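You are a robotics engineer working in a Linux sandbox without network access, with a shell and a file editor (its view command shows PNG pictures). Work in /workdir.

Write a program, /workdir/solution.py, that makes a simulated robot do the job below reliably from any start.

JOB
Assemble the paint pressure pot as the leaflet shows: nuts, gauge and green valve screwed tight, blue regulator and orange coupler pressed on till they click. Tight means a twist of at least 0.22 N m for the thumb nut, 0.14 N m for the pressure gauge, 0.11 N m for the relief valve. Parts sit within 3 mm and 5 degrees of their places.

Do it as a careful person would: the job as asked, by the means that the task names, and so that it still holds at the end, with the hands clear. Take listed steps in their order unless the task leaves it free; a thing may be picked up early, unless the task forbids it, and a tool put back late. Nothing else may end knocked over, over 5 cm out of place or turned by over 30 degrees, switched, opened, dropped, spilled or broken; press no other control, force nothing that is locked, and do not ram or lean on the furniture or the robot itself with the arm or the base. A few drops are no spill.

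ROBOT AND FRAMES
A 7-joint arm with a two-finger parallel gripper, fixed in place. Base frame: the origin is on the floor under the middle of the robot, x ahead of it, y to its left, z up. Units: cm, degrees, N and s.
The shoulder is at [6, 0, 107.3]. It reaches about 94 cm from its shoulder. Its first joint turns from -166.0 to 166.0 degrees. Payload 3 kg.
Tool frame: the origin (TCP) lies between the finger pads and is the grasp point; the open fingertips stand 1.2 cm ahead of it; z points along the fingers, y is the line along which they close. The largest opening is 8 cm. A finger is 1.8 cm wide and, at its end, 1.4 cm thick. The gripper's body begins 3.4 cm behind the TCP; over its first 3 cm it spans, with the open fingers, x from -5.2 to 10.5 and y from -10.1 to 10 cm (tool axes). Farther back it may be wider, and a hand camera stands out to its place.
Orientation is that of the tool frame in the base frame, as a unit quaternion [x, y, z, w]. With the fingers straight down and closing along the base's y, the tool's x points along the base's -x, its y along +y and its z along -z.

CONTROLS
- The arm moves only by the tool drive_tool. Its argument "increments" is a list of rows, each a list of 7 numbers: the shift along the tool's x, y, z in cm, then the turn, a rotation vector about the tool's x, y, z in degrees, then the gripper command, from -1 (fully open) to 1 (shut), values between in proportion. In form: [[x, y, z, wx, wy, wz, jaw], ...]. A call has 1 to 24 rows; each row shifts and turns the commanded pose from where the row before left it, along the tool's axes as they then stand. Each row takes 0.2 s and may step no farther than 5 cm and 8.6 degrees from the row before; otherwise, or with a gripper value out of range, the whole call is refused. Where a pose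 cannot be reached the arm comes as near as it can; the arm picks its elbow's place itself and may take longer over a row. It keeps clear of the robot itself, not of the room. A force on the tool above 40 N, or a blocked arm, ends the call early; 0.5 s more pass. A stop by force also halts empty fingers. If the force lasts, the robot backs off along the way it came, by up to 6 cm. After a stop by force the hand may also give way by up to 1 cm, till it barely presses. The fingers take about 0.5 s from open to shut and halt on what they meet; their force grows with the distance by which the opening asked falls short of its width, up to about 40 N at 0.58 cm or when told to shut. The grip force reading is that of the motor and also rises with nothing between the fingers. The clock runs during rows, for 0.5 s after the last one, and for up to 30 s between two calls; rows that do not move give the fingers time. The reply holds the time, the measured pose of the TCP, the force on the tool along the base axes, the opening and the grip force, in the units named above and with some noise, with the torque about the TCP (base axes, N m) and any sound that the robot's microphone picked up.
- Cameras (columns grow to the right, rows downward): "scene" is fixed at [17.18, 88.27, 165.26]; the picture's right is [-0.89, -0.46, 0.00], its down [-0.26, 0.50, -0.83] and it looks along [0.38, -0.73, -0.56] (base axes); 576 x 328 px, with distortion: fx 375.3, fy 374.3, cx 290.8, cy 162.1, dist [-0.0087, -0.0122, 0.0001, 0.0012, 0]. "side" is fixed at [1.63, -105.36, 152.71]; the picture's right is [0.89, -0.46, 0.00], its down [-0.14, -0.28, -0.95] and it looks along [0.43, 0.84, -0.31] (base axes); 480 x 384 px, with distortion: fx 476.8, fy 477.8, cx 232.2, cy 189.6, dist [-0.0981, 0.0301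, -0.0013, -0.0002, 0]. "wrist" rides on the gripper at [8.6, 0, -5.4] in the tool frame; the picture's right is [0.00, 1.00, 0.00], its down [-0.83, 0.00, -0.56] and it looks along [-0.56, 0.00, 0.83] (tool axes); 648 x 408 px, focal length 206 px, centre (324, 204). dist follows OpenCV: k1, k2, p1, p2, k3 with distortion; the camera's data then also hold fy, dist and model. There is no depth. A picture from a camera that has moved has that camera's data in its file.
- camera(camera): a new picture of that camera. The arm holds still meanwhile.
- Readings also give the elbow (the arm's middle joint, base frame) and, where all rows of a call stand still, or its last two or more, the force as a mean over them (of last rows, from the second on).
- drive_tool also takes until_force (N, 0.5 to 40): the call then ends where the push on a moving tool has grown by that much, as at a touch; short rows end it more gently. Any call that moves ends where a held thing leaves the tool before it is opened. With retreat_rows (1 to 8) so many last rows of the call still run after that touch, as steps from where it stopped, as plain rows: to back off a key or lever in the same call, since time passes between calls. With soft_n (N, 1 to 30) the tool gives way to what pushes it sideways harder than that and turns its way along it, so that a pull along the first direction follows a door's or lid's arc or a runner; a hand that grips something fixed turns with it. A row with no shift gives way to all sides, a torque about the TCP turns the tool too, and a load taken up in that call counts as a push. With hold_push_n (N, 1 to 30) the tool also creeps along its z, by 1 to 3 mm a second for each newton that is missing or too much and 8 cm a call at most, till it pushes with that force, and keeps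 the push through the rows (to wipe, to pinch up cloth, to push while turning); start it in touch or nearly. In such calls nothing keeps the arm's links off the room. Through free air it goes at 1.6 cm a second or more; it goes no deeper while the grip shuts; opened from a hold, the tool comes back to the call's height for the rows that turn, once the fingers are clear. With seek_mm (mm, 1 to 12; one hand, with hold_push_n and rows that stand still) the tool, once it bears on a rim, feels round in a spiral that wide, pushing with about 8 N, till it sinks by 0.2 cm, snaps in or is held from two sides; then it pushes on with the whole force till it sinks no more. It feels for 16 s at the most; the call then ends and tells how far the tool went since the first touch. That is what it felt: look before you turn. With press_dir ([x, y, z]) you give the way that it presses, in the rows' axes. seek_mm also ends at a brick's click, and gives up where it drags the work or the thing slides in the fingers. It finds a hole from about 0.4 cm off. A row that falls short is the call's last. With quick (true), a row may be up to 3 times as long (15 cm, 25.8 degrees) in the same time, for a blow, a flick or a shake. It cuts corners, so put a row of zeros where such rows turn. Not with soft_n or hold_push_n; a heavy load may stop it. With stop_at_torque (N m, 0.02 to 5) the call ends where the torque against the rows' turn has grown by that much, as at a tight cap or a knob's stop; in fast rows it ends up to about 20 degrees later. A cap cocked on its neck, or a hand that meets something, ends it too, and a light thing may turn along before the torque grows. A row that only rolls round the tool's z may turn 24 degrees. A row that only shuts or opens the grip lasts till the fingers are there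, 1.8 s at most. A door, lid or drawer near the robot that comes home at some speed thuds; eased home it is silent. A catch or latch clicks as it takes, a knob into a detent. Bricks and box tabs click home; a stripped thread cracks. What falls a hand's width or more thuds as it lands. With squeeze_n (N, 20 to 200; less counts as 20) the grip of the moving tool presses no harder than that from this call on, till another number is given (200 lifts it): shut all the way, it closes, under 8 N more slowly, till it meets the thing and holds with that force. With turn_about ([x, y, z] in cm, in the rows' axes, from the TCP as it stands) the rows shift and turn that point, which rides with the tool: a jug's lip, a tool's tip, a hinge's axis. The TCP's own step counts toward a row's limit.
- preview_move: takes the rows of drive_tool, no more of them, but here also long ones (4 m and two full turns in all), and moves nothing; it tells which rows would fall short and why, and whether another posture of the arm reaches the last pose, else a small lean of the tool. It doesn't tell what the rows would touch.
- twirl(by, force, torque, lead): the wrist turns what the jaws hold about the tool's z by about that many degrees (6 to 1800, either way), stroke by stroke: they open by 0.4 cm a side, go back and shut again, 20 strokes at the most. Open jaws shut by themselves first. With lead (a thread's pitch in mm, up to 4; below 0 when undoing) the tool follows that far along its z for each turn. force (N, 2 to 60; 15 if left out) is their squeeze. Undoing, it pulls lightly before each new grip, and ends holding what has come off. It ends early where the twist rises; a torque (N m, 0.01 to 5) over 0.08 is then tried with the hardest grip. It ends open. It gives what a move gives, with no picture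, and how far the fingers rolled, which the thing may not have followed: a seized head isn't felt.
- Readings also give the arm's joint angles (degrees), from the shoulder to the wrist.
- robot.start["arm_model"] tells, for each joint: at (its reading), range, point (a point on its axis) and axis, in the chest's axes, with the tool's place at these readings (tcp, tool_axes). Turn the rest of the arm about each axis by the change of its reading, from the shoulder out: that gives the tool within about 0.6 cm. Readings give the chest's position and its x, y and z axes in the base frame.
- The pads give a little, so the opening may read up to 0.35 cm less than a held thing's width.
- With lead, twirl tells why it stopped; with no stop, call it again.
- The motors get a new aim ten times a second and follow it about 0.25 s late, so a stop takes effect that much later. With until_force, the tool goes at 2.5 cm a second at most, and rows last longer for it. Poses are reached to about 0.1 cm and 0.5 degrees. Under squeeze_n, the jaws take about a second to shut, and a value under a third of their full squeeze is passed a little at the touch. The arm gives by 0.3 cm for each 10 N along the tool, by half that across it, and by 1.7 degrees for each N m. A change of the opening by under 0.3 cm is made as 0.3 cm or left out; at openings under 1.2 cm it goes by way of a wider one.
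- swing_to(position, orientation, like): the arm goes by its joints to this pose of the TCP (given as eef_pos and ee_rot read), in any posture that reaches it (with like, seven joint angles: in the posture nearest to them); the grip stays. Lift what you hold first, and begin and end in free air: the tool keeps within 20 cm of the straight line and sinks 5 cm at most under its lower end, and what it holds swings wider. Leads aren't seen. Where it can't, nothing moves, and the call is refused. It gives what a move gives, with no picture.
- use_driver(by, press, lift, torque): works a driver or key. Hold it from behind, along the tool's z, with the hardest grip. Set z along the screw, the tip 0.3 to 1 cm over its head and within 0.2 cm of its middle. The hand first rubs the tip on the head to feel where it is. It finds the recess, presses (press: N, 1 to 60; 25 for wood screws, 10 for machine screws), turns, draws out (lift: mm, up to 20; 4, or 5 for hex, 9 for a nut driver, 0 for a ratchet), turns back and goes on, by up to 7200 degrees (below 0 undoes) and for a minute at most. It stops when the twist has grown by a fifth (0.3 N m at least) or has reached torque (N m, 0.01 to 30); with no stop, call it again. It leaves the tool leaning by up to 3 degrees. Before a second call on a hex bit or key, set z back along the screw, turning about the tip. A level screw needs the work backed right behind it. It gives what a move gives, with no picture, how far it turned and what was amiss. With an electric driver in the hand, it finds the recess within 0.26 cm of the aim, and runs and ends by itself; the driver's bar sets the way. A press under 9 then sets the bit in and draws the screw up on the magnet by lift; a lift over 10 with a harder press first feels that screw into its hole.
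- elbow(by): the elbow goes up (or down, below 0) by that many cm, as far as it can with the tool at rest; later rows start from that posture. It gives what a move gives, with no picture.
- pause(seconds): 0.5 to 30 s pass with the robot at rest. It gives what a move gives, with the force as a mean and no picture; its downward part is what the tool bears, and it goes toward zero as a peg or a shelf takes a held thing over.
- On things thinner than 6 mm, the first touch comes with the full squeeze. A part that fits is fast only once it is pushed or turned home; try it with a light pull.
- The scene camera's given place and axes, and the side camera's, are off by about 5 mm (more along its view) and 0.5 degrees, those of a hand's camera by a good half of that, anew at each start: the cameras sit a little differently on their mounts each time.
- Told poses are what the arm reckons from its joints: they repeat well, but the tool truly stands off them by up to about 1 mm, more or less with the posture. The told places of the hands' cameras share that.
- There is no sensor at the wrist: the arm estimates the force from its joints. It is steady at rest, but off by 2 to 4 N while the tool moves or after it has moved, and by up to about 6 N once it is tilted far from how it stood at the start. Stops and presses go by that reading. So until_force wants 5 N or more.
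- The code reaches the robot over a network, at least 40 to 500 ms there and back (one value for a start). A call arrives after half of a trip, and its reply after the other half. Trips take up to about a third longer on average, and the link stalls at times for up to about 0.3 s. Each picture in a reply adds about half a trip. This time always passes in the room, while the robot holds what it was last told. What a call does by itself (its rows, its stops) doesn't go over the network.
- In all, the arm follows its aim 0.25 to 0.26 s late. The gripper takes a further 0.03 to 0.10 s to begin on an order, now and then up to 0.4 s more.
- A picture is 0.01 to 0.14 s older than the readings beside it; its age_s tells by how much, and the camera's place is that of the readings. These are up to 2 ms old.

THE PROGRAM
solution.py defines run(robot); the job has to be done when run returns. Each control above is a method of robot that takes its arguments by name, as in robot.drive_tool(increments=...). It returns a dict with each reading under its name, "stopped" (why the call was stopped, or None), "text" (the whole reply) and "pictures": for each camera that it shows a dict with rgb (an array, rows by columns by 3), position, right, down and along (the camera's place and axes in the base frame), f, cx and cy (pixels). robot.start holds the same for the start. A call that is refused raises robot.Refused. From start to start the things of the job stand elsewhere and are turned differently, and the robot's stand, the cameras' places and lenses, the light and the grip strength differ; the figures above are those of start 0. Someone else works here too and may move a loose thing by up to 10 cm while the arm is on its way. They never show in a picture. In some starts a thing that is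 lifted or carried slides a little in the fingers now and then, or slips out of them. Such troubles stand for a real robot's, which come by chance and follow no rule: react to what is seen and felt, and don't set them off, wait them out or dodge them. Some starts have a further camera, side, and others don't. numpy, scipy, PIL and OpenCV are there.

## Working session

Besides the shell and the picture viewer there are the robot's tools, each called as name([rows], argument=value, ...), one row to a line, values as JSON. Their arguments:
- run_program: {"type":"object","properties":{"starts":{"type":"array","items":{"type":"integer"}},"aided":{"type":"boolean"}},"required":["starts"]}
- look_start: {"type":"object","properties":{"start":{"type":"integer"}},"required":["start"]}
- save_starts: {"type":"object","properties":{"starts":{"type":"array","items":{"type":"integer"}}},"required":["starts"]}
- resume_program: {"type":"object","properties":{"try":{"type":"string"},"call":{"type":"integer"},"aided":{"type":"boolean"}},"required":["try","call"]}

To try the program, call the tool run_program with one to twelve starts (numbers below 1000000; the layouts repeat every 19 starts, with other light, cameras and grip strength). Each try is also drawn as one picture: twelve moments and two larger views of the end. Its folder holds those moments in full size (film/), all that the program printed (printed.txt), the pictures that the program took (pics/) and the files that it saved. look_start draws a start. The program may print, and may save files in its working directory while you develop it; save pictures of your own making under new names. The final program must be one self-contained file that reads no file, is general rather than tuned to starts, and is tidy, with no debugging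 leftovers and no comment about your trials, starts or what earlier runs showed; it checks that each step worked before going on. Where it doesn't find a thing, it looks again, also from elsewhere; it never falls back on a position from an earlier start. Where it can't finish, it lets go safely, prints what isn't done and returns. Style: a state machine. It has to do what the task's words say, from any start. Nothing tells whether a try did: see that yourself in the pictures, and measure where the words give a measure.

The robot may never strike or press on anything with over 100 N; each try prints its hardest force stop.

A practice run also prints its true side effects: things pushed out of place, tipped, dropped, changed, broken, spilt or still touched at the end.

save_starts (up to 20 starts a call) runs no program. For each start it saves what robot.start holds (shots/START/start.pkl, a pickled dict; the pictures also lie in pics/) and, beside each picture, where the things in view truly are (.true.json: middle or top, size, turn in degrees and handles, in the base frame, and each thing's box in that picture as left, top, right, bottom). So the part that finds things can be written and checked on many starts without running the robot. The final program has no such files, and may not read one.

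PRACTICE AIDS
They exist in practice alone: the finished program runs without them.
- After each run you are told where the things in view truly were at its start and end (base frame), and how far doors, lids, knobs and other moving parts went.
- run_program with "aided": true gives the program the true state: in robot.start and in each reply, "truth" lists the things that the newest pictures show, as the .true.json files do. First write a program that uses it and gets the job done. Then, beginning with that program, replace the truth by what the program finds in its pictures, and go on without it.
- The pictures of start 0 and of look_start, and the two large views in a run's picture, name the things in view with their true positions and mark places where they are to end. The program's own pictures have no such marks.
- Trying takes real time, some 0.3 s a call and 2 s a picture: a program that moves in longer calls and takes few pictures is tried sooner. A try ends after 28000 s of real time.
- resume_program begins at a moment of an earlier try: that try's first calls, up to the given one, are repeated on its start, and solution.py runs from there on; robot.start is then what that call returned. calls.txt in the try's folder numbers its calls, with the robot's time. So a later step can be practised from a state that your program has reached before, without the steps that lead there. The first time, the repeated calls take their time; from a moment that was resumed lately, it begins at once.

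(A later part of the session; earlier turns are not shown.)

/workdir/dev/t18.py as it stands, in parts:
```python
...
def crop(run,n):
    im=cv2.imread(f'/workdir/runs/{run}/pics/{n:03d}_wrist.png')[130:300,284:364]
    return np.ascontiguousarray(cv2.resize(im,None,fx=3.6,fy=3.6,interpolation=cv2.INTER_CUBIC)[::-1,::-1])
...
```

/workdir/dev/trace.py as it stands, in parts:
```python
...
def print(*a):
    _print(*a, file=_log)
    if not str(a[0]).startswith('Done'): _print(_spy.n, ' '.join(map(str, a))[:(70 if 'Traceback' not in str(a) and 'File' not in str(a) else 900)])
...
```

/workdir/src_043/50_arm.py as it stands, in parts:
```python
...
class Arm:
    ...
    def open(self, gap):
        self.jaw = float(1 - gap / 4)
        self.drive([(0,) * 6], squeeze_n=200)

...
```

run_program(starts=[212,213,214,215,216,217,218,219,220,221,222,223])

```text
start 212: the program ran to its end; ended at 1011 s after 512 calls; force stops 0; side effects: none; picture: runs/043_start212/film.png
truly, at the start (base frame, cm): lid gasket middle [65.3, 40.8, 98.7], turned -45.0 degrees; pot liner middle [47.4, 43.1, 102.3], turned -45.0 degrees; pot lid middle [17.3, 85.2, 99.9], turned -45.0 degrees; brass washer middle [-1.4, 74.2, 98.5], turned -45.0 degrees; brass washer middle [3.5, 69.3, 98.5], turned -45.0 degrees; brass washer middle [8.5, 64.3, 98.5], turned -45.0 degrees; pickup tube middle [54.1, 31.5, 104.8], turned -45.0 degrees; thumb nut middle [2.9, 78.4, 98.9], turned -45.0 degrees; thumb nut middle [7.9, 73.4, 98.9], turned -45.0 degrees; thumb nut middle [12.8, 68.5, 98.9], turned -45.0 degrees; pressure gauge middle [47.4, 26.2, 99.8], turned -45.0 degrees; relief valve middle [42.8, 30.8, 99.6], turned -45.0 degrees; air regulator middle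 [52.3, 21.2, 100.2], turned -45.0 degrees; hose coupler middle [38.5, 35.0, 99.4], turned -45.0 degrees; pressure pot body middle [31.1, 54.4, 103.6], turned -45.0 degrees
truly, at the end (base frame, cm): lid gasket middle [30.7, 54.5, 107.1], turned -35.0 degrees; pot liner middle [30.7, 54.5, 103.9], turned -51.0 degrees; pot lid middle [30.8, 54.5, 109.7], turned -51.0 degrees; brass washer middle [32.1, 46.6, 108.4], turned 8.0 degrees; brass washer middle [23.1, 57.4, 108.4], turned -95.0 degrees; brass washer middle [37.0, 59.7, 108.4], turned -52.0 degrees; pickup tube middle [30.8, 54.5, 107.4], turned -50.0 degrees; thumb nut middle [32.2, 46.5, 109.9], turned -11.0 degrees; thumb nut middle [23.1, 57.5, 109.9], turned 109.0 degrees; thumb nut middle [37.1, 59.7, 109.9], turned 13.0 degrees; pressure gauge middle [30.0, 59.1, 112.2], turned 69.0 degrees; relief valve middle [27.2, 51.5, 112.0], turned 161.0 degrees; air regulator middle [35.2, 52.8, 112.7], turned -84.0 degrees; hose coupler middle [30.8, 54.5, 115.4], turned -52.0 degrees; pressure pot body middle [30.7, 54.6, 103.6], turned -50.0 degrees
truly, parts that move: palm sander switch turns from 0 (shut) to 50 (open) degrees: -0 at the start, -0 to -0 on the way, -0 at the end
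Done: gasket on the flange.
Done: liner into the pot.
Done: lid on, red hole over the pin.
Done: washer 1 on its stud.
Done: washer 2 on its stud.
Done: washer 3 on its stud.
Done: thumb nut 1 screwed tight.
Done: thumb nut 2 screwed tight.
Done: thumb nut 3 screwed tight.
Done: green relief valve screwed tight.
Done: pressure gauge screwed tight.
Done: pickup tube through the lid.
Done: orange coupler clicked on.
Done: blue regulator clicked on.
The pot is assembled.

start 213: the program ran to its end; ended at 966 s after 536 calls; force stops 0; side effects: none; picture: runs/043_start213/film.png
truly, at the start (base frame, cm): lid gasket middle [65.3, 33.8, 98.7], turned -45.0 degrees; pot liner middle [47.4, 36.1, 102.3], turned -45.0 degrees; pot lid middle [17.3, 78.1, 99.9], turned -45.0 degrees; brass washer middle [-1.4, 67.2, 98.5], turned -45.0 degrees; brass washer middle [3.5, 62.2, 98.5], turned -45.0 degrees; brass washer middle [8.5, 57.3, 98.5], turned -45.0 degrees; pickup tube middle [54.1, 24.4, 104.8], turned -45.0 degrees; thumb nut middle [2.9, 71.3, 98.9], turned -45.0 degrees; thumb nut middle [7.9, 66.4, 98.9], turned -45.0 degrees; thumb nut middle [12.8, 61.4, 98.9], turned -45.0 degrees; pressure gauge middle [47.4, 19.1, 99.8], turned -45.0 degrees; relief valve middle [42.8, 23.7, 99.6], turned -45.0 degrees; air regulator middle [52.3, 14.2, 100.2], turned -45.0 degrees; hose coupler middle [38.5, 27.9, 99.4], turned -45.0 degrees
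truly, at the end (base frame, cm): lid gasket middle [31.2, 47.6, 107.1], turned -30.0 degrees; pot liner middle [31.1, 47.5, 103.9], turned -45.0 degrees; pot lid middle [31.1, 47.6, 109.7], turned -45.0 degrees; brass washer middle [33.2, 39.7, 108.4], turned -24.0 degrees; brass washer middle [23.3, 49.6, 108.4], turned -96.0 degrees; brass washer middle [36.8, 53.3, 108.4], turned -50.0 degrees; pickup tube middle [31.1, 47.6, 107.4], turned -29.0 degrees; thumb nut middle [33.2, 39.9, 109.9], turned 102.0 degrees; thumb nut middle [23.3, 49.8, 109.9], turned 74.0 degrees; thumb nut middle [36.8, 53.4, 109.9], turned 92.0 degrees; pressure gauge middle [29.9, 52.1, 112.2], turned 135.0 degrees; relief valve middle [27.8, 44.3, 112.0], turned 0.0 degrees; air regulator middle [35.7, 46.4, 112.7], turned -45.0 degrees; hose coupler middle [31.1, 47.6, 115.4], turned -44.0 degrees
truly, parts that move: palm sander switch turns from 0 (shut) to 50 (open) degrees: -0 at the start, -0 to -0 on the way, -0 at the end
Done: gasket on the flange.
Done: liner into the pot.
Done: lid on, red hole over the pin.
Done: washer 1 on its stud.
Done: washer 2 on its stud.
Done: washer 3 on its stud.
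GRASP: the nut did not come up with the hand
Done: thumb nut 1 screwed tight.
Done: thumb nut 2 screwed tight.
Done: thumb nut 3 screwed tight.
Done: green relief valve screwed tight.
Done: pressure gauge screwed tight.
Done: pickup tube through the lid.
Done: orange coupler clicked on.
Done: blue regulator clicked on.
The pot is assembled.

start 214: the program ran to its end; ended at 1049 s after 487 calls; force stops 0; side effects: none; picture: runs/043_start214/film.png
truly, at the start (base frame, cm): lid gasket middle [65.3, 26.7, 98.7], turned -45.0 degrees; pot liner middle [47.4, 29.0, 102.3], turned -45.0 degrees; pot lid middle [17.3, 71.1, 99.9], turned -45.0 degrees; brass washer middle [-1.4, 60.1, 98.5], turned -45.0 degrees; brass washer middle [3.5, 55.2, 98.5], turned -45.0 degrees; brass washer middle [8.5, 50.2, 98.5], turned -45.0 degrees; pickup tube middle [54.1, 17.3, 104.8], turned -45.0 degrees; thumb nut middle [2.9, 64.2, 98.9], turned -45.0 degrees; thumb nut middle [7.9, 59.3, 98.9], turned -45.0 degrees; thumb nut middle [12.8, 54.3, 98.9], turned -45.0 degrees; pressure gauge middle [47.4, 12.0, 99.8], turned -45.0 degrees; relief valve middle [42.8, 16.6, 99.6], turned -45.0 degrees; air regulator middle [52.3, 7.1, 100.2], turned -45.0 degrees; hose coupler middle [38.5, 20.9, 99.4], turned -45.0 degrees; pressure pot body middle [31.1, 40.3, 103.6], turned -45.0 degrees
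truly, at the end (base frame, cm): lid gasket middle [31.1, 40.3, 107.1], turned -31.0 degrees; pot liner middle [31.1, 40.3, 103.9], turned -45.0 degrees; pot lid middle [31.0, 40.3, 109.7], turned -47.0 degrees; brass washer middle [32.9, 32.5, 108.4], turned -2.0 degrees; brass washer middle [23.3, 42.7, 108.4], turned -92.0 degrees; brass washer middle [36.9, 45.9, 108.4], turned -46.0 degrees; pickup tube middle [31.1, 40.4, 107.4], turned -2.0 degrees; thumb nut middle [33.0, 32.3, 109.9], turned -38.0 degrees; thumb nut middle [23.5, 42.6, 109.9], turned -17.0 degrees; thumb nut middle [37.1, 45.9, 109.9], turned 24.0 degrees; pressure gauge middle [30.0, 44.9, 112.2], turned 58.0 degrees; relief valve middle [27.6, 37.1, 112.0], turned -2.0 degrees; air regulator middle [35.5, 39.0, 112.7], turned -77.0 degrees; hose coupler middle [31.1, 40.4, 115.4], turned -47.0 degrees; pressure pot body middle [31.1, 40.3, 103.6], turned -47.0 degrees
truly, parts that move: palm sander switch turns from 0 (shut) to 50 (open) degrees: -0 at the start, -0 to -0 on the way, -0 at the end
Done: gasket on the flange.
Done: liner into the pot.
Done: lid on, red hole over the pin.
Done: washer 1 on its stud.
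Done: washer 2 on its stud.
Done: washer 3 on its stud.
Done: thumb nut 1 screwed tight.
Done: thumb nut 2 screwed tight.
Done: thumb nut 3 screwed tight.
Done: green relief valve screwed tight.
Done: pressure gauge screwed tight.
Done: pickup tube through the lid.
Done: orange coupler clicked on.
Done: blue regulator clicked on.
The pot is assembled.

start 215: the program ran to its end; ended at 1121 s after 526 calls; force stops 0; side effects: none; picture: runs/043_start215/film.png
truly, at the start (base frame, cm): lid gasket middle [75.9, 37.3, 98.7], turned -45.0 degrees; pot liner middle [58.0, 39.6, 102.3], turned -45.0 degrees; pot lid middle [27.9, 81.7, 99.9], turned -45.0 degrees; brass washer middle [9.2, 70.7, 98.5], turned -45.0 degrees; brass washer middle [14.1, 65.8, 98.5], turned -45.0 degrees; brass washer middle [19.1, 60.8, 98.5], turned -45.0 degrees; pickup tube middle [64.7, 28.0, 104.8], turned -45.0 degrees; thumb nut middle [13.5, 74.8, 98.9], turned -45.0 degrees; thumb nut middle [18.5, 69.9, 98.9], turned -45.0 degrees; thumb nut middle [23.4, 64.9, 98.9], turned -45.0 degrees; pressure gauge middle [58.0, 22.7, 99.8], turned -45.0 degrees; relief valve middle [53.4, 27.2, 99.6], turned -45.0 degrees; air regulator middle [62.9, 17.7, 100.2], turned -45.0 degrees; hose coupler middle [49.1, 31.5, 99.4], turned -45.0 degrees
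truly, at the end (base frame, cm): lid gasket middle [41.8, 50.9, 107.1], turned -77.0 degrees; pot liner middle [41.8, 51.0, 103.9], turned -47.0 degrees; pot lid middle [41.9, 51.0, 109.7], turned -46.0 degrees; brass washer middle [43.8, 43.1, 108.4], turned -2.0 degrees; brass washer middle [34.1, 53.2, 108.4], turned -91.0 degrees; brass washer middle [47.6, 56.6, 108.4], turned -49.0 degrees; pickup tube middle [41.9, 51.0, 107.4], turned -46.0 degrees; thumb nut middle [43.9, 43.2, 109.9], turned 41.0 degrees; thumb nut middle [34.0, 53.3, 109.9], turned 68.0 degrees; thumb nut middle [47.8, 56.6, 109.9], turned 14.0 degrees; pressure gauge middle [40.8, 55.6, 112.2], turned 59.0 degrees; relief valve middle [38.5, 47.7, 112.0], turned 149.0 degrees; air regulator middle [46.4, 49.7, 112.7], turned -35.0 degrees; hose coupler middle [41.9, 51.0, 115.4], turned -46.0 degrees
truly, parts that move: palm sander switch turns from 0 (shut) to 50 (open) degrees: -0 at the start, -0 to -0 on the way, -0 at the end
Done: gasket on the flange.
Done: liner into the pot.
Done: lid on, red hole over the pin.
Done: washer 1 on its stud.
Done: washer 2 on its stud.
Done: washer 3 on its stud.
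Done: thumb nut 1 screwed tight.
Done: thumb nut 2 screwed tight.
Done: thumb nut 3 screwed tight.
Done: green relief valve screwed tight.
Done: pressure gauge screwed tight.
Done: pickup tube through the lid.
Done: orange coupler clicked on.
Done: blue regulator clicked on.
The pot is assembled.

start 216: the program ran to its end; ended at 1042 s after 498 calls; force stops 0; side effects: none; picture: runs/043_start216/film.png
truly, at the start (base frame, cm): lid gasket middle [75.0, -22.3, 98.7], turned -90.0 degrees; pot liner middle [64.0, -8.0, 102.3], turned -90.0 degrees; pot lid middle [72.5, 43.0, 99.9], turned -90.0 degrees; brass washer middle [51.5, 48.5, 98.5], turned -90.0 degrees; brass washer middle [51.5, 41.5, 98.5], turned -90.0 degrees; brass washer middle [51.5, 34.5, 98.5], turned -90.0 degrees; pickup tube middle [60.5, -21.0, 104.8], turned -90.0 degrees; thumb nut middle [57.5, 48.3, 98.9], turned -90.0 degrees; thumb nut middle [57.5, 41.3, 98.9], turned -90.0 degrees; thumb nut middle [57.5, 34.3, 98.9], turned -90.0 degrees; pressure gauge middle [52.0, -20.0, 99.8], turned -90.0 degrees; relief valve middle [52.0, -13.5, 99.6], turned -90.0 degrees; air regulator middle [52.0, -27.0, 100.2], turned -90.0 degrees; hose coupler middle [52.0, -7.5, 99.4], turned -90.0 degrees; pressure pot body middle [60.5, 11.5, 103.6], turned -90.0 degrees
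truly, at the end (base frame, cm): lid gasket middle [60.3, 11.6, 107.1], turned -76.0 degrees; pot liner middle [60.2, 11.6, 103.9], turned -92.0 degrees; pot lid middle [60.3, 11.7, 109.7], turned -91.0 degrees; brass washer middle [56.1, 4.7, 108.4], turned -46.0 degrees; brass washer middle [56.4, 18.7, 108.4], turned -137.0 degrees; brass washer middle [68.3, 11.6, 108.4], turned -89.0 degrees; pickup tube middle [60.3, 11.7, 107.4], turned -90.0 degrees; thumb nut middle [56.2, 4.6, 109.9], turned -42.0 degrees; thumb nut middle [56.4, 18.6, 109.9], turned -51.0 degrees; thumb nut middle [68.5, 11.4, 109.9], turned -33.0 degrees; pressure gauge middle [62.7, 15.7, 112.2], turned 14.0 degrees; relief valve middle [55.6, 11.8, 112.0], turned 105.0 degrees; air regulator middle [62.6, 7.6, 112.7], turned -77.0 degrees; hose coupler middle [60.3, 11.7, 115.4], turned -91.0 degrees; pressure pot body middle [60.2, 11.7, 103.6], turned -91.0 degrees
truly, parts that move: palm sander switch turns from 0 (shut) to 50 (open) degrees: -0 at the start, -0 to -0 on the way, -0 at the end
Done: gasket on the flange.
Done: liner into the pot.
Done: lid on, red hole over the pin.
Done: washer 1 on its stud.
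Done: washer 2 on its stud.
Done: washer 3 on its stud.
Done: thumb nut 1 screwed tight.
Done: thumb nut 2 screwed tight.
Done: thumb nut 3 screwed tight.
Done: green relief valve screwed tight.
Done: pressure gauge screwed tight.
Done: pickup tube through the lid.
Done: orange coupler clicked on.
Done: blue regulator clicked on.
The pot is assembled.

start 217: the program ran to its end; ended at 1003 s after 490 calls; force stops 0; side effects: none; picture: runs/043_start217/film.png
truly, at the start (base frame, cm): lid gasket middle [72.3, 26.7, 98.7], turned -45.0 degrees; pot liner middle [54.4, 29.0, 102.3], turned -45.0 degrees; pot lid middle [24.4, 71.1, 99.9], turned -45.0 degrees; brass washer middle [5.7, 60.1, 98.5], turned -45.0 degrees; brass washer middle [10.6, 55.2, 98.5], turned -45.0 degrees; brass washer middle [15.6, 50.2, 98.5], turned -45.0 degrees; pickup tube middle [61.2, 17.3, 104.8], turned -45.0 degrees; thumb nut middle [10.0, 64.2, 98.9], turned -45.0 degrees; thumb nut middle [15.0, 59.3, 98.9], turned -45.0 degrees; thumb nut middle [19.9, 54.3, 98.9], turned -45.0 degrees; pressure gauge middle [54.4, 12.0, 99.8], turned -45.0 degrees; relief valve middle [49.9, 16.6, 99.6], turned -45.0 degrees; air regulator middle [59.4, 7.1, 100.2], turned -45.0 degrees; hose coupler middle [45.6, 20.9, 99.4], turned -45.0 degrees; pressure pot body middle [38.2, 40.3, 103.6], turned -45.0 degrees; leaflet middle [54.6, 56.7, 115.4], turned -45.0 degrees
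truly, at the end (base frame, cm): lid gasket middle [38.0, 40.2, 107.1], turned -32.0 degrees; pot liner middle [37.9, 40.1, 103.9], turned -47.0 degrees; pot lid middle [37.9, 40.2, 109.7], turned -47.0 degrees; brass washer middle [39.8, 32.4, 108.4], turned -1.0 degrees; pickup tube middle [37.9, 40.2, 107.4], turned -47.0 degrees; thumb nut middle [39.8, 32.4, 109.9], turned 76.0 degrees; thumb nut middle [30.3, 42.4, 109.9], turned -8.0 degrees; thumb nut middle [43.9, 45.8, 109.9], turned 13.0 degrees; pressure gauge middle [36.9, 44.8, 112.2], turned 58.0 degrees; relief valve middle [34.5, 37.0, 112.0], turned 149.0 degrees; air regulator middle [42.4, 38.9, 112.7], turned -77.0 degrees; hose coupler middle [37.9, 40.2, 115.4], turned -47.0 degrees; pressure pot body middle [37.9, 40.2, 103.6], turned -46.0 degrees; leaflet middle [54.6, 56.7, 115.4], turned -45.0 degrees; pressure pot work board middle [44.9, 47.0, 97.0], turned -45.0 degrees
truly, parts that move: palm sander switch turns from 0 (shut) to 50 (open) degrees: -0 at the start, -0 to -0 on the way, -0 at the end
Done: gasket on the flange.
Done: liner into the pot.
Done: lid on, red hole over the pin.
Done: washer 1 on its stud.
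Done: washer 2 on its stud.
Done: washer 3 on its stud.
Done: thumb nut 1 screwed tight.
Done: thumb nut 2 screwed tight.
Done: thumb nut 3 screwed tight.
Done: green relief valve screwed tight.
Done: pressure gauge screwed tight.
Done: pickup tube through the lid.
Done: orange coupler clicked on.
Done: blue regulator clicked on.
The pot is assembled.

start 218: the program ran to its end; ended at 1229 s after 567 calls; force stops 0; side effects: none; picture: runs/043_start218/film.png
truly, at the start (base frame, cm): lid gasket middle [65.3, 19.6, 98.7], turned -45.0 degrees; pot liner middle [47.4, 21.9, 102.3], turned -45.0 degrees; pot lid middle [17.3, 64.0, 99.9], turned -45.0 degrees; brass washer middle [-1.4, 53.0, 98.5], turned -45.0 degrees; brass washer middle [3.5, 48.1, 98.5], turned -45.0 degrees; brass washer middle [8.5, 43.1, 98.5], turned -45.0 degrees; pickup tube middle [54.1, 10.3, 104.8], turned -45.0 degrees; thumb nut middle [2.9, 57.2, 98.9], turned -45.0 degrees; thumb nut middle [7.9, 52.2, 98.9], turned -45.0 degrees; thumb nut middle [12.8, 47.3, 98.9], turned -45.0 degrees; pressure gauge middle [47.4, 4.9, 99.8], turned -45.0 degrees; relief valve middle [42.8, 9.5, 99.6], turned -45.0 degrees; air regulator middle [52.3, 0.0, 100.2], turned -45.0 degrees; hose coupler middle [38.5, 13.8, 99.4], turned -45.0 degrees; leaflet middle [47.5, 49.6, 115.4], turned -45.0 degrees; pressure pot body middle [31.1, 33.2, 103.6], turned -45.0 degrees
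truly, at the end (base frame, cm): lid gasket middle [31.4, 33.5, 107.1], turned -30.0 degrees; pot liner middle [31.3, 33.5, 103.9], turned -50.0 degrees; pot lid middle [31.4, 33.5, 109.7], turned -49.0 degrees; brass washer middle [32.9, 25.7, 108.4], turned -3.0 degrees; brass washer middle [37.4, 38.8, 108.4], turned -49.0 degrees; pickup tube middle [31.3, 33.5, 107.4], turned -35.0 degrees; thumb nut middle [33.0, 25.7, 109.9], turned 51.0 degrees; thumb nut middle [23.7, 36.2, 109.9], turned 64.0 degrees; thumb nut middle [37.4, 38.7, 109.9], turned -105.0 degrees; pressure gauge middle [30.5, 38.1, 112.2], turned 131.0 degrees; relief valve middle [27.9, 30.4, 112.0], turned -3.0 degrees; air regulator middle [35.8, 32.0, 112.7], turned -48.0 degrees; hose coupler middle [31.3, 33.5, 115.4], turned -48.0 degrees; leaflet middle [47.5, 49.6, 115.4], turned -45.0 degrees; pressure pot body middle [31.3, 33.5, 103.6], turned -48.0 degrees; pressure pot work board middle [37.8, 39.9, 97.0], turned -45.0 degrees
truly, parts that move: palm sander switch turns from 0 (shut) to 50 (open) degrees: -0 at the start, -0 to -0 on the way, -0 at the end
Done: gasket on the flange.
Done: liner into the pot.
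Done: lid on, red hole over the pin.
Done: washer 1 on its stud.
Done: washer 2 on its stud.
Done: washer 3 on its stud.
INSERT: the nut does not go in
GRASP: the nut did not come up with the hand
Done: thumb nut 1 screwed tight.
Done: thumb nut 2 screwed tight.
Done: thumb nut 3 screwed tight.
Done: green relief valve screwed tight.
Done: pressure gauge screwed tight.
Done: pickup tube through the lid.
Done: orange coupler clicked on.
Done: blue regulator clicked on.
The pot is assembled.

start 219: the program ran to its end; ended at 1198 s after 534 calls; force stops 0; side effects: none; picture: runs/043_start219/film.png
truly, at the start (base frame, cm): lid gasket middle [60.0, -22.3, 98.7], turned -90.0 degrees; pot liner middle [49.0, -8.0, 102.3], turned -90.0 degrees; pot lid middle [57.5, 43.0, 99.9], turned -90.0 degrees; brass washer middle [36.5, 48.5, 98.5], turned -90.0 degrees; brass washer middle [36.5, 41.5, 98.5], turned -90.0 degrees; brass washer middle [36.5, 34.5, 98.5], turned -90.0 degrees; pickup tube middle [45.5, -21.0, 104.8], turned -90.0 degrees; thumb nut middle [42.5, 48.3, 98.9], turned -90.0 degrees; thumb nut middle [42.5, 41.3, 98.9], turned -90.0 degrees; thumb nut middle [42.5, 34.3, 98.9], turned -90.0 degrees; pressure gauge middle [37.0, -20.0, 99.8], turned -90.0 degrees; relief valve middle [37.0, -13.5, 99.6], turned -90.0 degrees; air regulator middle [37.0, -27.0, 100.2], turned -90.0 degrees; hose coupler middle [37.0, -7.5, 99.4], turned -90.0 degrees; leaflet middle [68.7, 11.5, 115.4], turned -90.0 degrees; pressure pot body middle [45.5, 11.5, 103.6], turned -90.0 degrees
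truly, at the end (base frame, cm): lid gasket middle [45.5, 11.7, 107.1], turned -74.0 degrees; pot liner middle [45.4, 11.6, 103.9], turned -90.0 degrees; pot lid middle [45.5, 11.7, 109.7], turned -90.0 degrees; brass washer middle [41.5, 4.7, 108.4], turned -45.0 degrees; brass washer middle [41.4, 18.7, 108.4], turned -135.0 degrees; brass washer middle [53.5, 11.8, 108.4], turned -90.0 degrees; pickup tube middle [45.5, 11.8, 107.4], turned -90.0 degrees; thumb nut middle [41.6, 4.7, 109.9], turned 13.0 degrees; thumb nut middle [41.3, 18.9, 109.9], turned 72.0 degrees; thumb nut middle [53.7, 11.8, 109.9], turned -17.0 degrees; pressure gauge middle [47.8, 15.8, 112.2], turned -89.0 degrees; relief valve middle [40.8, 11.7, 112.0], turned -45.0 degrees; air regulator middle [47.8, 7.7, 112.7], turned -90.0 degrees; hose coupler middle [45.5, 11.8, 115.4], turned -92.0 degrees; leaflet middle [68.7, 11.5, 115.4], turned -90.0 degrees; pressure pot body middle [45.4, 11.7, 103.6], turned -89.0 degrees
truly, parts that move: palm sander switch turns from 0 (shut) to 50 (open) degrees: -0 at the start, -0 to -0 on the way, -0 at the end
Done: gasket on the flange.
Done: liner into the pot.
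Done: lid on, red hole over the pin.
Done: washer 1 on its stud.
Done: washer 2 on its stud.
Done: washer 3 on its stud.
Done: thumb nut 1 screwed tight.
Done: thumb nut 2 screwed tight.
START_THREAD: the thread did not take
Done: thumb nut 3 screwed tight.
Done: green relief valve screwed tight.
Done: pressure gauge screwed tight.
Done: pickup tube through the lid.
Done: orange coupler clicked on.
Done: blue regulator clicked on.
The pot is assembled.

start 220: the program ran to its end; ended at 1013 s after 533 calls; force stops 0; side effects: none; picture: runs/043_start220/film.png
truly, at the start (base frame, cm): lid gasket middle [72.3, 19.6, 98.7], turned -45.0 degrees; pot liner middle [54.4, 21.9, 102.3], turned -45.0 degrees; pot lid middle [24.4, 64.0, 99.9], turned -45.0 degrees; brass washer middle [5.7, 53.0, 98.5], turned -45.0 degrees; brass washer middle [10.6, 48.1, 98.5], turned -45.0 degrees; brass washer middle [15.6, 43.1, 98.5], turned -45.0 degrees; pickup tube middle [61.2, 10.3, 104.8], turned -45.0 degrees; thumb nut middle [10.0, 57.2, 98.9], turned -45.0 degrees; thumb nut middle [15.0, 52.2, 98.9], turned -45.0 degrees; thumb nut middle [19.9, 47.3, 98.9], turned -45.0 degrees; pressure gauge middle [54.4, 4.9, 99.8], turned -45.0 degrees; relief valve middle [49.9, 9.5, 99.6], turned -45.0 degrees; air regulator middle [59.4, 0.0, 100.2], turned -45.0 degrees; hose coupler middle [45.6, 13.8, 99.4], turned -45.0 degrees
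truly, at the end (base frame, cm): lid gasket middle [38.2, 33.4, 107.1], turned -29.0 degrees; pot liner middle [38.1, 33.4, 103.9], turned -45.0 degrees; pot lid middle [38.3, 33.4, 109.7], turned -44.0 degrees; brass washer middle [40.4, 25.6, 108.4], turned 2.0 degrees; brass washer middle [30.4, 35.3, 108.4], turned -89.0 degrees; brass washer middle [43.8, 39.1, 108.4], turned -53.0 degrees; pickup tube middle [38.3, 33.4, 107.4], turned -42.0 degrees; thumb nut middle [40.6, 25.5, 109.9], turned -36.0 degrees; thumb nut middle [30.3, 35.5, 109.9], turned 105.0 degrees; thumb nut middle [44.0, 39.2, 109.9], turned 8.0 degrees; pressure gauge middle [37.0, 37.9, 112.2], turned 122.0 degrees; relief valve middle [35.0, 30.1, 112.0], turned -7.0 degrees; air regulator middle [42.8, 32.3, 112.7], turned -89.0 degrees; hose coupler middle [38.3, 33.4, 115.4], turned -44.0 degrees
truly, parts that move: palm sander switch turns from 0 (shut) to 50 (open) degrees: -0 at the start, -0 to -0 on the way, -0 at the end
Done: gasket on the flange.
Done: liner into the pot.
Done: lid on, red hole over the pin.
Done: washer 1 on its stud.
Done: washer 2 on its stud.
Done: washer 3 on its stud.
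Done: thumb nut 1 screwed tight.
CARRY: stopped in row 8: the held thing left the tool; the commanded pose is now the measured one
Done: thumb nut 2 screwed tight.
Done: thumb nut 3 screwed tight.
Done: green relief valve screwed tight.
Done: pressure gauge screwed tight.
Done: pickup tube through the lid.
Done: orange coupler clicked on.
Done: blue regulator clicked on.
The pot is assembled.

start 221: the program ran to its end; ended at 1045 s after 510 calls; force stops 0; side effects: none; picture: runs/043_start221/film.png
truly, at the start (base frame, cm): lid gasket middle [75.9, 30.2, 98.7], turned -45.0 degrees; pot liner middle [58.0, 32.5, 102.3], turned -45.0 degrees; pot lid middle [27.9, 74.6, 99.9], turned -45.0 degrees; brass washer middle [9.2, 63.6, 98.5], turned -45.0 degrees; brass washer middle [14.1, 58.7, 98.5], turned -45.0 degrees; brass washer middle [19.1, 53.7, 98.5], turned -45.0 degrees; pickup tube middle [64.7, 20.9, 104.8], turned -45.0 degrees; thumb nut middle [13.5, 67.8, 98.9], turned -45.0 degrees; thumb nut middle [18.5, 62.8, 98.9], turned -45.0 degrees; thumb nut middle [23.4, 57.9, 98.9], turned -45.0 degrees; pressure gauge middle [58.0, 15.6, 99.8], turned -45.0 degrees; relief valve middle [53.4, 20.2, 99.6], turned -45.0 degrees; air regulator middle [62.9, 10.6, 100.2], turned -45.0 degrees; hose coupler middle [49.1, 24.4, 99.4], turned -45.0 degrees; pressure pot body middle [41.7, 43.9, 103.6], turned -45.0 degrees
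truly, at the end (base frame, cm): lid gasket middle [41.6, 43.7, 107.1], turned -18.0 degrees; pot liner middle [41.5, 43.8, 103.9], turned -48.0 degrees; pot lid middle [41.5, 43.7, 109.7], turned -47.0 degrees; pickup tube middle [41.5, 43.7, 107.4], turned -47.0 degrees; thumb nut middle [43.4, 36.0, 109.9], turned 37.0 degrees; thumb nut middle [33.8, 46.4, 109.9], turned 92.0 degrees; thumb nut middle [47.6, 49.3, 109.9], turned 21.0 degrees; pressure gauge middle [40.5, 48.3, 112.2], turned 57.0 degrees; relief valve middle [38.0, 40.6, 112.0], turned 157.0 degrees; air regulator middle [46.0, 42.3, 112.7], turned -33.0 degrees; hose coupler middle [41.5, 43.7, 115.4], turned -49.0 degrees; pressure pot body middle [41.5, 43.8, 103.6], turned -47.0 degrees
truly, parts that move: palm sander switch turns from 0 (shut) to 50 (open) degrees: -0 at the start, -0 to -0 on the way, -0 at the end
Done: gasket on the flange.
Done: liner into the pot.
Done: lid on, red hole over the pin.
Done: washer 1 on its stud.
Done: washer 2 on its stud.
Done: washer 3 on its stud.
Done: thumb nut 1 screwed tight.
Done: thumb nut 2 screwed tight.
Done: thumb nut 3 screwed tight.
Done: green relief valve screwed tight.
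Done: pressure gauge screwed tight.
Done: pickup tube through the lid.
Done: orange coupler clicked on.
Done: blue regulator clicked on.
The pot is assembled.

start 222: the program ran to its end; ended at 1020 s after 531 calls; force stops 0; side effects: none; picture: runs/043_start222/film.png
truly, at the start (base frame, cm): lid gasket middle [65.3, 19.6, 98.7], turned -45.0 degrees; pot liner middle [47.4, 21.9, 102.3], turned -45.0 degrees; pot lid middle [17.3, 64.0, 99.9], turned -45.0 degrees; brass washer middle [-1.4, 53.0, 98.5], turned -45.0 degrees; brass washer middle [3.5, 48.1, 98.5], turned -45.0 degrees; brass washer middle [8.5, 43.1, 98.5], turned -45.0 degrees; pickup tube middle [54.1, 10.3, 104.8], turned -45.0 degrees; thumb nut middle [2.9, 57.2, 98.9], turned -45.0 degrees; thumb nut middle [7.9, 52.2, 98.9], turned -45.0 degrees; thumb nut middle [12.8, 47.3, 98.9], turned -45.0 degrees; pressure gauge middle [47.4, 4.9, 99.8], turned -45.0 degrees; relief valve middle [42.8, 9.5, 99.6], turned -45.0 degrees; air regulator middle [52.3, 0.0, 100.2], turned -45.0 degrees; hose coupler middle [38.5, 13.8, 99.4], turned -45.0 degrees
truly, at the end (base frame, cm): lid gasket middle [31.1, 33.1, 107.1], turned -33.0 degrees; pot liner middle [31.0, 33.0, 103.9], turned -36.0 degrees; pot lid middle [31.1, 33.1, 109.7], turned -46.0 degrees; brass washer middle [33.0, 25.3, 108.4], turned -1.0 degrees; brass washer middle [23.4, 35.4, 108.4], turned -92.0 degrees; brass washer middle [37.0, 38.6, 108.4], turned -45.0 degrees; pickup tube middle [31.1, 33.1, 107.4], turned -45.0 degrees; thumb nut middle [33.1, 25.3, 109.9], turned 34.0 degrees; thumb nut middle [23.4, 35.5, 109.9], turned 65.0 degrees; thumb nut middle [37.1, 38.7, 109.9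], turned 14.0 degrees; pressure gauge middle [30.0, 37.7, 112.2], turned 136.0 degrees; relief valve middle [27.7, 29.8, 112.0], turned -16.0 degrees; air regulator middle [35.6, 31.8, 112.7], turned -44.0 degrees; hose coupler middle [31.1, 33.1, 115.4], turned -45.0 degrees
truly, parts that move: palm sander switch turns from 0 (shut) to 50 (open) degrees: -0 at the start, -0 to -0 on the way, -0 at the end; cordless driver battery catch turns from 0 (shut) to 20 (open) degrees: -0 at the start, -0 to -0 on the way, -0 at the end
Done: gasket on the flange.
Done: liner into the pot.
Done: lid on, red hole over the pin.
Done: washer 1 on its stud.
Done: washer 2 on its stud.
Done: washer 3 on its stud.
Done: thumb nut 1 screwed tight.
Done: thumb nut 2 screwed tight.
Done: thumb nut 3 screwed tight.
Done: green relief valve screwed tight.
Done: pressure gauge screwed tight.
Done: pickup tube through the lid.
Done: orange coupler clicked on.
Done: blue regulator clicked on.
The pot is assembled.

start 223: the program ran to its end; ended at 1093 s after 522 calls; force stops 0; side effects: none; picture: runs/043_start223/film.png
truly, at the start (base frame, cm): lid gasket middle [75.9, 23.1, 98.7], turned -45.0 degrees; pot liner middle [58.0, 25.5, 102.3], turned -45.0 degrees; pot lid middle [27.9, 67.5, 99.9], turned -45.0 degrees; brass washer middle [9.2, 56.6, 98.5], turned -45.0 degrees; brass washer middle [14.1, 51.6, 98.5], turned -45.0 degrees; brass washer middle [19.1, 46.7, 98.5], turned -45.0 degrees; pickup tube middle [64.7, 13.8, 104.8], turned -45.0 degrees; thumb nut middle [13.5, 60.7, 98.9], turned -45.0 degrees; thumb nut middle [18.5, 55.7, 98.9], turned -45.0 degrees; thumb nut middle [23.4, 50.8, 98.9], turned -45.0 degrees; pressure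 gauge middle [58.0, 8.5, 99.8], turned -45.0 degrees; relief valve middle [53.4, 13.1, 99.6], turned -45.0 degrees; air regulator middle [62.9, 3.5, 100.2], turned -45.0 degrees; hose coupler middle [49.1, 17.3, 99.4], turned -45.0 degrees; pressure pot body middle [41.7, 36.8, 103.6], turned -45.0 degrees; leaflet middle [58.1, 53.2, 115.4], turned -45.0 degrees
truly, at the end (base frame, cm): lid gasket middle [41.8, 36.7, 107.1], turned -31.0 degrees; pot liner middle [41.8, 36.8, 103.9], turned -46.0 degrees; pot lid middle [41.8, 36.8, 109.7], turned -45.0 degrees; brass washer middle [34.0, 38.9, 108.4], turned -91.0 degrees; pickup tube middle [41.8, 36.8, 107.4], turned -15.0 degrees; thumb nut middle [43.9, 29.1, 109.9], turned 67.0 degrees; thumb nut middle [34.1, 39.0, 109.9], turned 20.0 degrees; thumb nut middle [47.7, 42.6, 109.9], turned 14.0 degrees; pressure gauge middle [40.6, 41.3, 112.2], turned 46.0 degrees; relief valve middle [38.5, 33.4, 112.0], turned 135.0 degrees; air regulator middle [46.4, 35.6, 112.7], turned -75.0 degrees; hose coupler middle [41.8, 36.8, 115.4], turned -45.0 degrees; pressure pot body middle [41.8, 36.8, 103.6], turned -45.0 degrees; leaflet middle [58.1, 53.2, 115.4], turned -45.0 degrees; pressure pot work board middle [48.4, 43.5, 97.0], turned -45.0 degrees
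truly, parts that move: palm sander switch turns from 0 (shut) to 50 (open) degrees: -0 at the start, -0 to -0 on the way, -0 at the end
Done: gasket on the flange.
Done: liner into the pot.
Done: lid on, red hole over the pin.
Done: washer 1 on its stud.
Done: washer 2 on its stud.
Done: washer 3 on its stud.
Done: thumb nut 1 screwed tight.
Done: thumb nut 2 screwed tight.
Done: thumb nut 3 screwed tight.
Done: green relief valve screwed tight.
Done: pressure gauge screwed tight.
Done: pickup tube through the lid.
Done: orange coupler clicked on.
Done: blue regulator clicked on.
The pot is assembled.
```

```bash
cd /workdir && cat > dev/check043.py <<'P'
import numpy as np
# start: reference (pot, or lid where the pot is hidden) x,y,turn ; then parts
D={
212:((30.7,54.6,-50),dict(gasket=[(30.7,54.5)],liner=[(30.7,54.5)],lid=[(30.8,54.5)],washer=[(32.1,46.6),(23.1,57.4),(37.0,59.7)],tube=[(30.8,54.5)],nut=[(32.2,46.5),(23.1,57.5),(37.1,59.7)],gauge=[(30.0,59.1)],valve=[(27.2,51.5)],reg=[(35.2,52.8)],coupler=[(30.8,54.5)])),
213:((31.1,47.6,-45),dict(gasket=[(31.2,47.6)],liner=[(31.1,47.5)],washer=[(33.2,39.7),(23.3,49.6),(36.8,53.3)],tube=[(31.1,47.6)],nut=[(33.2,39.9),(23.3,49.8),(36.8,53.4)],gauge=[(29.9,52.1)],valve=[(27.8,44.3)],reg=[(35.7,46.4)],coupler=[(31.1,47.6)])),
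214:((31.1,40.3,-47),dict(gasket=[(31.1,40.3)],liner=[(31.1,40.3)],lid=[(31.0,40.3)],washer=[(32.9,32.5),(23.3,42.7),(36.9,45.9)],tube=[(31.1,40.4)],nut=[(33.0,32.3),(23.5,42.6),(37.1,45.9)],gauge=[(30.0,44.9)],valve=[(27.6,37.1)],reg=[(35.5,39.0)],coupler=[(31.1,40.4)])),
215:((41.9,51.0,-46),dict(gasket=[(41.8,50.9)],liner=[(41.8,51.0)],washer=[(43.8,43.1),(34.1,53.2),(47.6,56.6)],tube=[(41.9,51.0)],nut=[(43.9,43.2),(34.0,53.3),(47.8,56.6)],gauge=[(40.8,55.6)],valve=[(38.5,47.7)],reg=[(46.4,49.7)],coupler=[(41.9,51.0)])),
216:((60.2,11.7,-91),dict(gasket=[(60.3,11.6)],liner=[(60.2,11.6)],lid=[(60.3,11.7)],washer=[(56.1,4.7),(56.4,18.7),(68.3,11.6)],tube=[(60.3,11.7)],nut=[(56.2,4.6),(56.4,18.6),(68.5,11.4)],gauge=[(62.7,15.7)],valve=[(55.6,11.8)],reg=[(62.6,7.6)],coupler=[(60.3,11.7)])),
217:((37.9,40.2,-46),dict(gasket=[(38.0,40.2)],liner=[(37.9,40.1)],lid=[(37.9,40.2)],washer=[(39.8,32.4)],tube=[(37.9,40.2)],nut=[(39.8,32.4),(30.3,42.4),(43.9,45.8)],gauge=[(36.9,44.8)],valve=[(34.5,37.0)],reg=[(42.4,38.9)],coupler=[(37.9,40.2)])),
218:((31.3,33.5,-48),dict(gasket=[(31.4,33.5)],liner=[(31.3,33.5)],lid=[(31.4,33.5)],washer=[(32.9,25.7),(37.4,38.8)],tube=[(31.3,33.5)],nut=[(33.0,25.7),(23.7,36.2),(37.4,38.7)],gauge=[(30.5,38.1)],valve=[(27.9,30.4)],reg=[(35.8,32.0)],coupler=[(31.3,33.5)])),
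219:((45.4,11.7,-89),dict(gasket=[(45.5,11.7)],liner=[(45.4,11.6)],lid=[(45.5,11.7)],washer=[(41.5,4.7),(41.4,18.7),(53.5,11.8)],tube=[(45.5,11.8)],nut=[(41.6,4.7),(41.3,18.9),(53.7,11.8)],gauge=[(47.8,15.8)],valve=[(40.8,11.7)],reg=[(47.8,7.7)],coupler=[(45.5,11.8)])),
220:((38.3,33.4,-44),dict(gasket=[(38.2,33.4)],liner=[(38.1,33.4)],washer=[(40.4,25.6),(30.4,35.3),(43.8,39.1)],tube=[(38.3,33.4)],nut=[(40.6,25.5),(30.3,35.5),(44.0,39.2)],gauge=[(37.0,37.9)],valve=[(35.0,30.1)],reg=[(42.8,32.3)],coupler=[(38.3,33.4)])),
221:((41.5,43.8,-47),dict(gasket=[(41.6,43.7)],liner=[(41.5,43.8)],lid=[(41.5,43.7)],tube=[(41.5,43.7)],nut=[(43.4,36.0),(33.8,46.4),(47.6,49.3)],gauge=[(40.5,48.3)],valve=[(38.0,40.6)],reg=[(46.0,42.3)],coupler=[(41.5,43.7)])),
222:((31.1,33.1,-46),dict(gasket=[(31.1,33.1)],liner=[(31.0,33.0)],washer=[(33.0,25.3),(23.4,35.4),(37.0,38.6)],tube=[(31.1,33.1)],nut=[(33.1,25.3),(23.4,35.5),(37.1,38.7)],gauge=[(30.0,37.7)],valve=[(27.7,29.8)],reg=[(35.6,31.8)],coupler=[(31.1,33.1)])),
223:((41.8,36.8,-45),dict(gasket=[(41.8,36.7)],liner=[(41.8,36.8)],lid=[(41.8,36.8)],washer=[(34.0,38.9)],tube=[(41.8,36.8)],nut=[(43.9,29.1),(34.1,39.0),(47.7,42.6)],gauge=[(40.6,41.3)],valve=[(38.5,33.4)],reg=[(46.4,35.6)],coupler=[(41.8,36.8)])),
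}
P=dict(washer=(8.1,(0,120,240)),nut=(8.1,(0,120,240)),gauge=(4.7,(60,)),valve=(4.7,(180,)),reg=(4.7,(300,)))
for s,((x,y,t),parts) in D.items():
    out={}
    for k,l in parts.items():
        r,angs=P.get(k,(0,(0,))); seats=np.array([(x+r*np.cos(np.radians(t+90+a)),y+r*np.sin(np.radians(t+90+a))) for a in angs])
        out[k]=max(np.linalg.norm(seats-p,axis=1).min() for p in l)
    print(s,' '.join(f'{k} {10*v:.1f}' for k,v in out.items()))
P
python3 dev/check043.py; head -5 runs/043_start212/calls.txt | cut -c1-250; grep -i twirl runs/043_start212/calls.txt | cut -c1-260; cmp solution.py dev/final_043.py && echo same
```

```text
212 gasket 1.0 liner 1.0 lid 1.4 washer 1.4 tube 1.4 nut 2.2 gauge 1.7 valve 1.3 reg 2.1 coupler 1.4
213 gasket 1.0 liner 1.0 washer 1.0 tube 0.0 nut 1.2 gauge 0.4 valve 0.3 reg 0.6 coupler 0.0
214 gasket 0.0 liner 0.0 lid 1.0 washer 1.5 tube 1.0 nut 1.6 gauge 0.5 valve 0.6 reg 1.2 coupler 1.0
215 gasket 1.4 liner 1.0 washer 1.3 tube 0.0 nut 1.3 gauge 0.5 valve 0.4 reg 0.2 coupler 0.0
216 gasket 1.4 liner 1.0 lid 1.0 washer 1.5 tube 1.0 nut 2.6 gauge 0.8 valve 1.0 reg 1.2 coupler 1.0
217 gasket 1.0 liner 1.0 lid 0.0 washer 0.8 tube 0.0 nut 1.9 gauge 1.4 valve 0.7 reg 0.2 coupler 0.0
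218 gasket 1.0 liner 0.0 lid 1.0 washer 1.5 tube 0.0 nut 2.3 gauge 1.8 valve 1.0 reg 0.6 coupler 0.0
219 gasket 1.0 liner 1.0 lid 1.0 washer 1.8 tube 1.4 nut 2.7 gauge 1.2 valve 1.3 reg 0.4 coupler 1.4
220 gasket 1.0 liner 2.0 washer 1.8 tube 0.0 nut 2.0 gauge 0.2 valve 0.9 reg 0.7 coupler 0.0
221 gasket 1.4 liner 0.0 lid 1.0 tube 1.0 nut 2.4 gauge 1.0 valve 0.6 reg 1.3 coupler 1.0
222 gasket 0.0 liner 1.4 washer 1.5 tube 0.0 nut 1.9 gauge 0.5 valve 0.4 reg 0.2 coupler 0.0
223 gasket 1.0 liner 0.0 lid 0.0 washer 0.2 tube 0.0 nut 1.9 gauge 0.4 valve 0.8 reg 0.6 coupler 0.0
1 0.1 s camera
2 0.4 s camera
3 4.0 s drive_tool
4 4.2 s camera
5 4.6 s camera
208 383.8 s twirl
273 536.4 s twirl
340 678.2 s twirl
386 779.2 s twirl
428 870.7 s twirl
same
```

View /workdir/runs/043_start221/film.png

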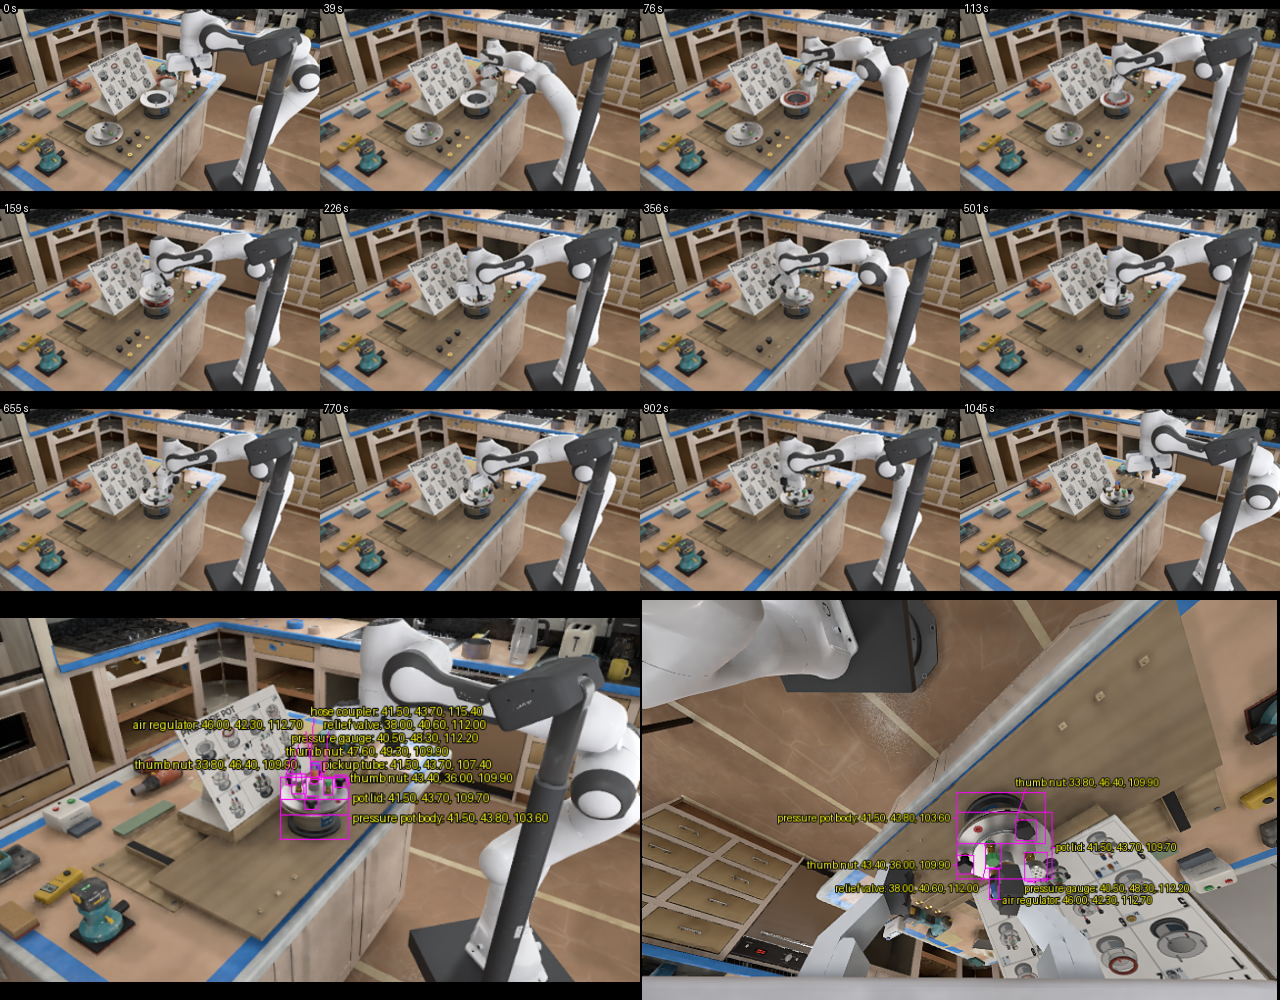

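```bash
cd /workdir && python3 - <<'P'
from PIL import Image, ImageDraw
ims=[]
for s in (217,218,223,220):
    im=Image.open(f'runs/043_start{s}/film.png').convert('RGB'); w,h=im.size
    c=im.crop((0,int(h*0.6),w,h)); ImageDraw.Draw(c).text((4,2),str(s),fill=(255,255,255)); ims.append(c)
out=Image.new('RGB',(ims[0].width,sum(i.height for i in ims))); y=0
for i in ims: out.paste(i,(0,y)); y+=i.height
out.save('v/ends043.png'); print(out.size)
P
for s in 212 213 214 215 216 217 218 219 220 221 222 223; do echo "$s twirls $(grep -c twirl runs/043_start$s/calls.txt) | $(grep -v '^Done' runs/043_start$s/printed.txt | cut -c1-60 | tr '\n' '|')"; done
```

```text
(1280, 1600)
212 twirls 5 | The pot is assembled.|
213 twirls 5 | GRASP: the nut did not come up with the hand|The pot is assembled.|
214 twirls 5 | The pot is assembled.|
215 twirls 5 | The pot is assembled.|
216 twirls 5 | The pot is assembled.|
217 twirls 5 | The pot is assembled.|
218 twirls 5 | INSERT: the nut does not go in|GRASP: the nut did not come up with the hand|The pot is assembled.|
219 twirls 9 | START_THREAD: the thread did not take|The pot is assembled.|
220 twirls 5 | CARRY: stopped in row 8: the held thing left the tool; the c|The pot is assembled.|
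221 twirls 5 | The pot is assembled.|
222 twirls 5 | The pot is assembled.|
223 twirls 5 | The pot is assembled.|
```

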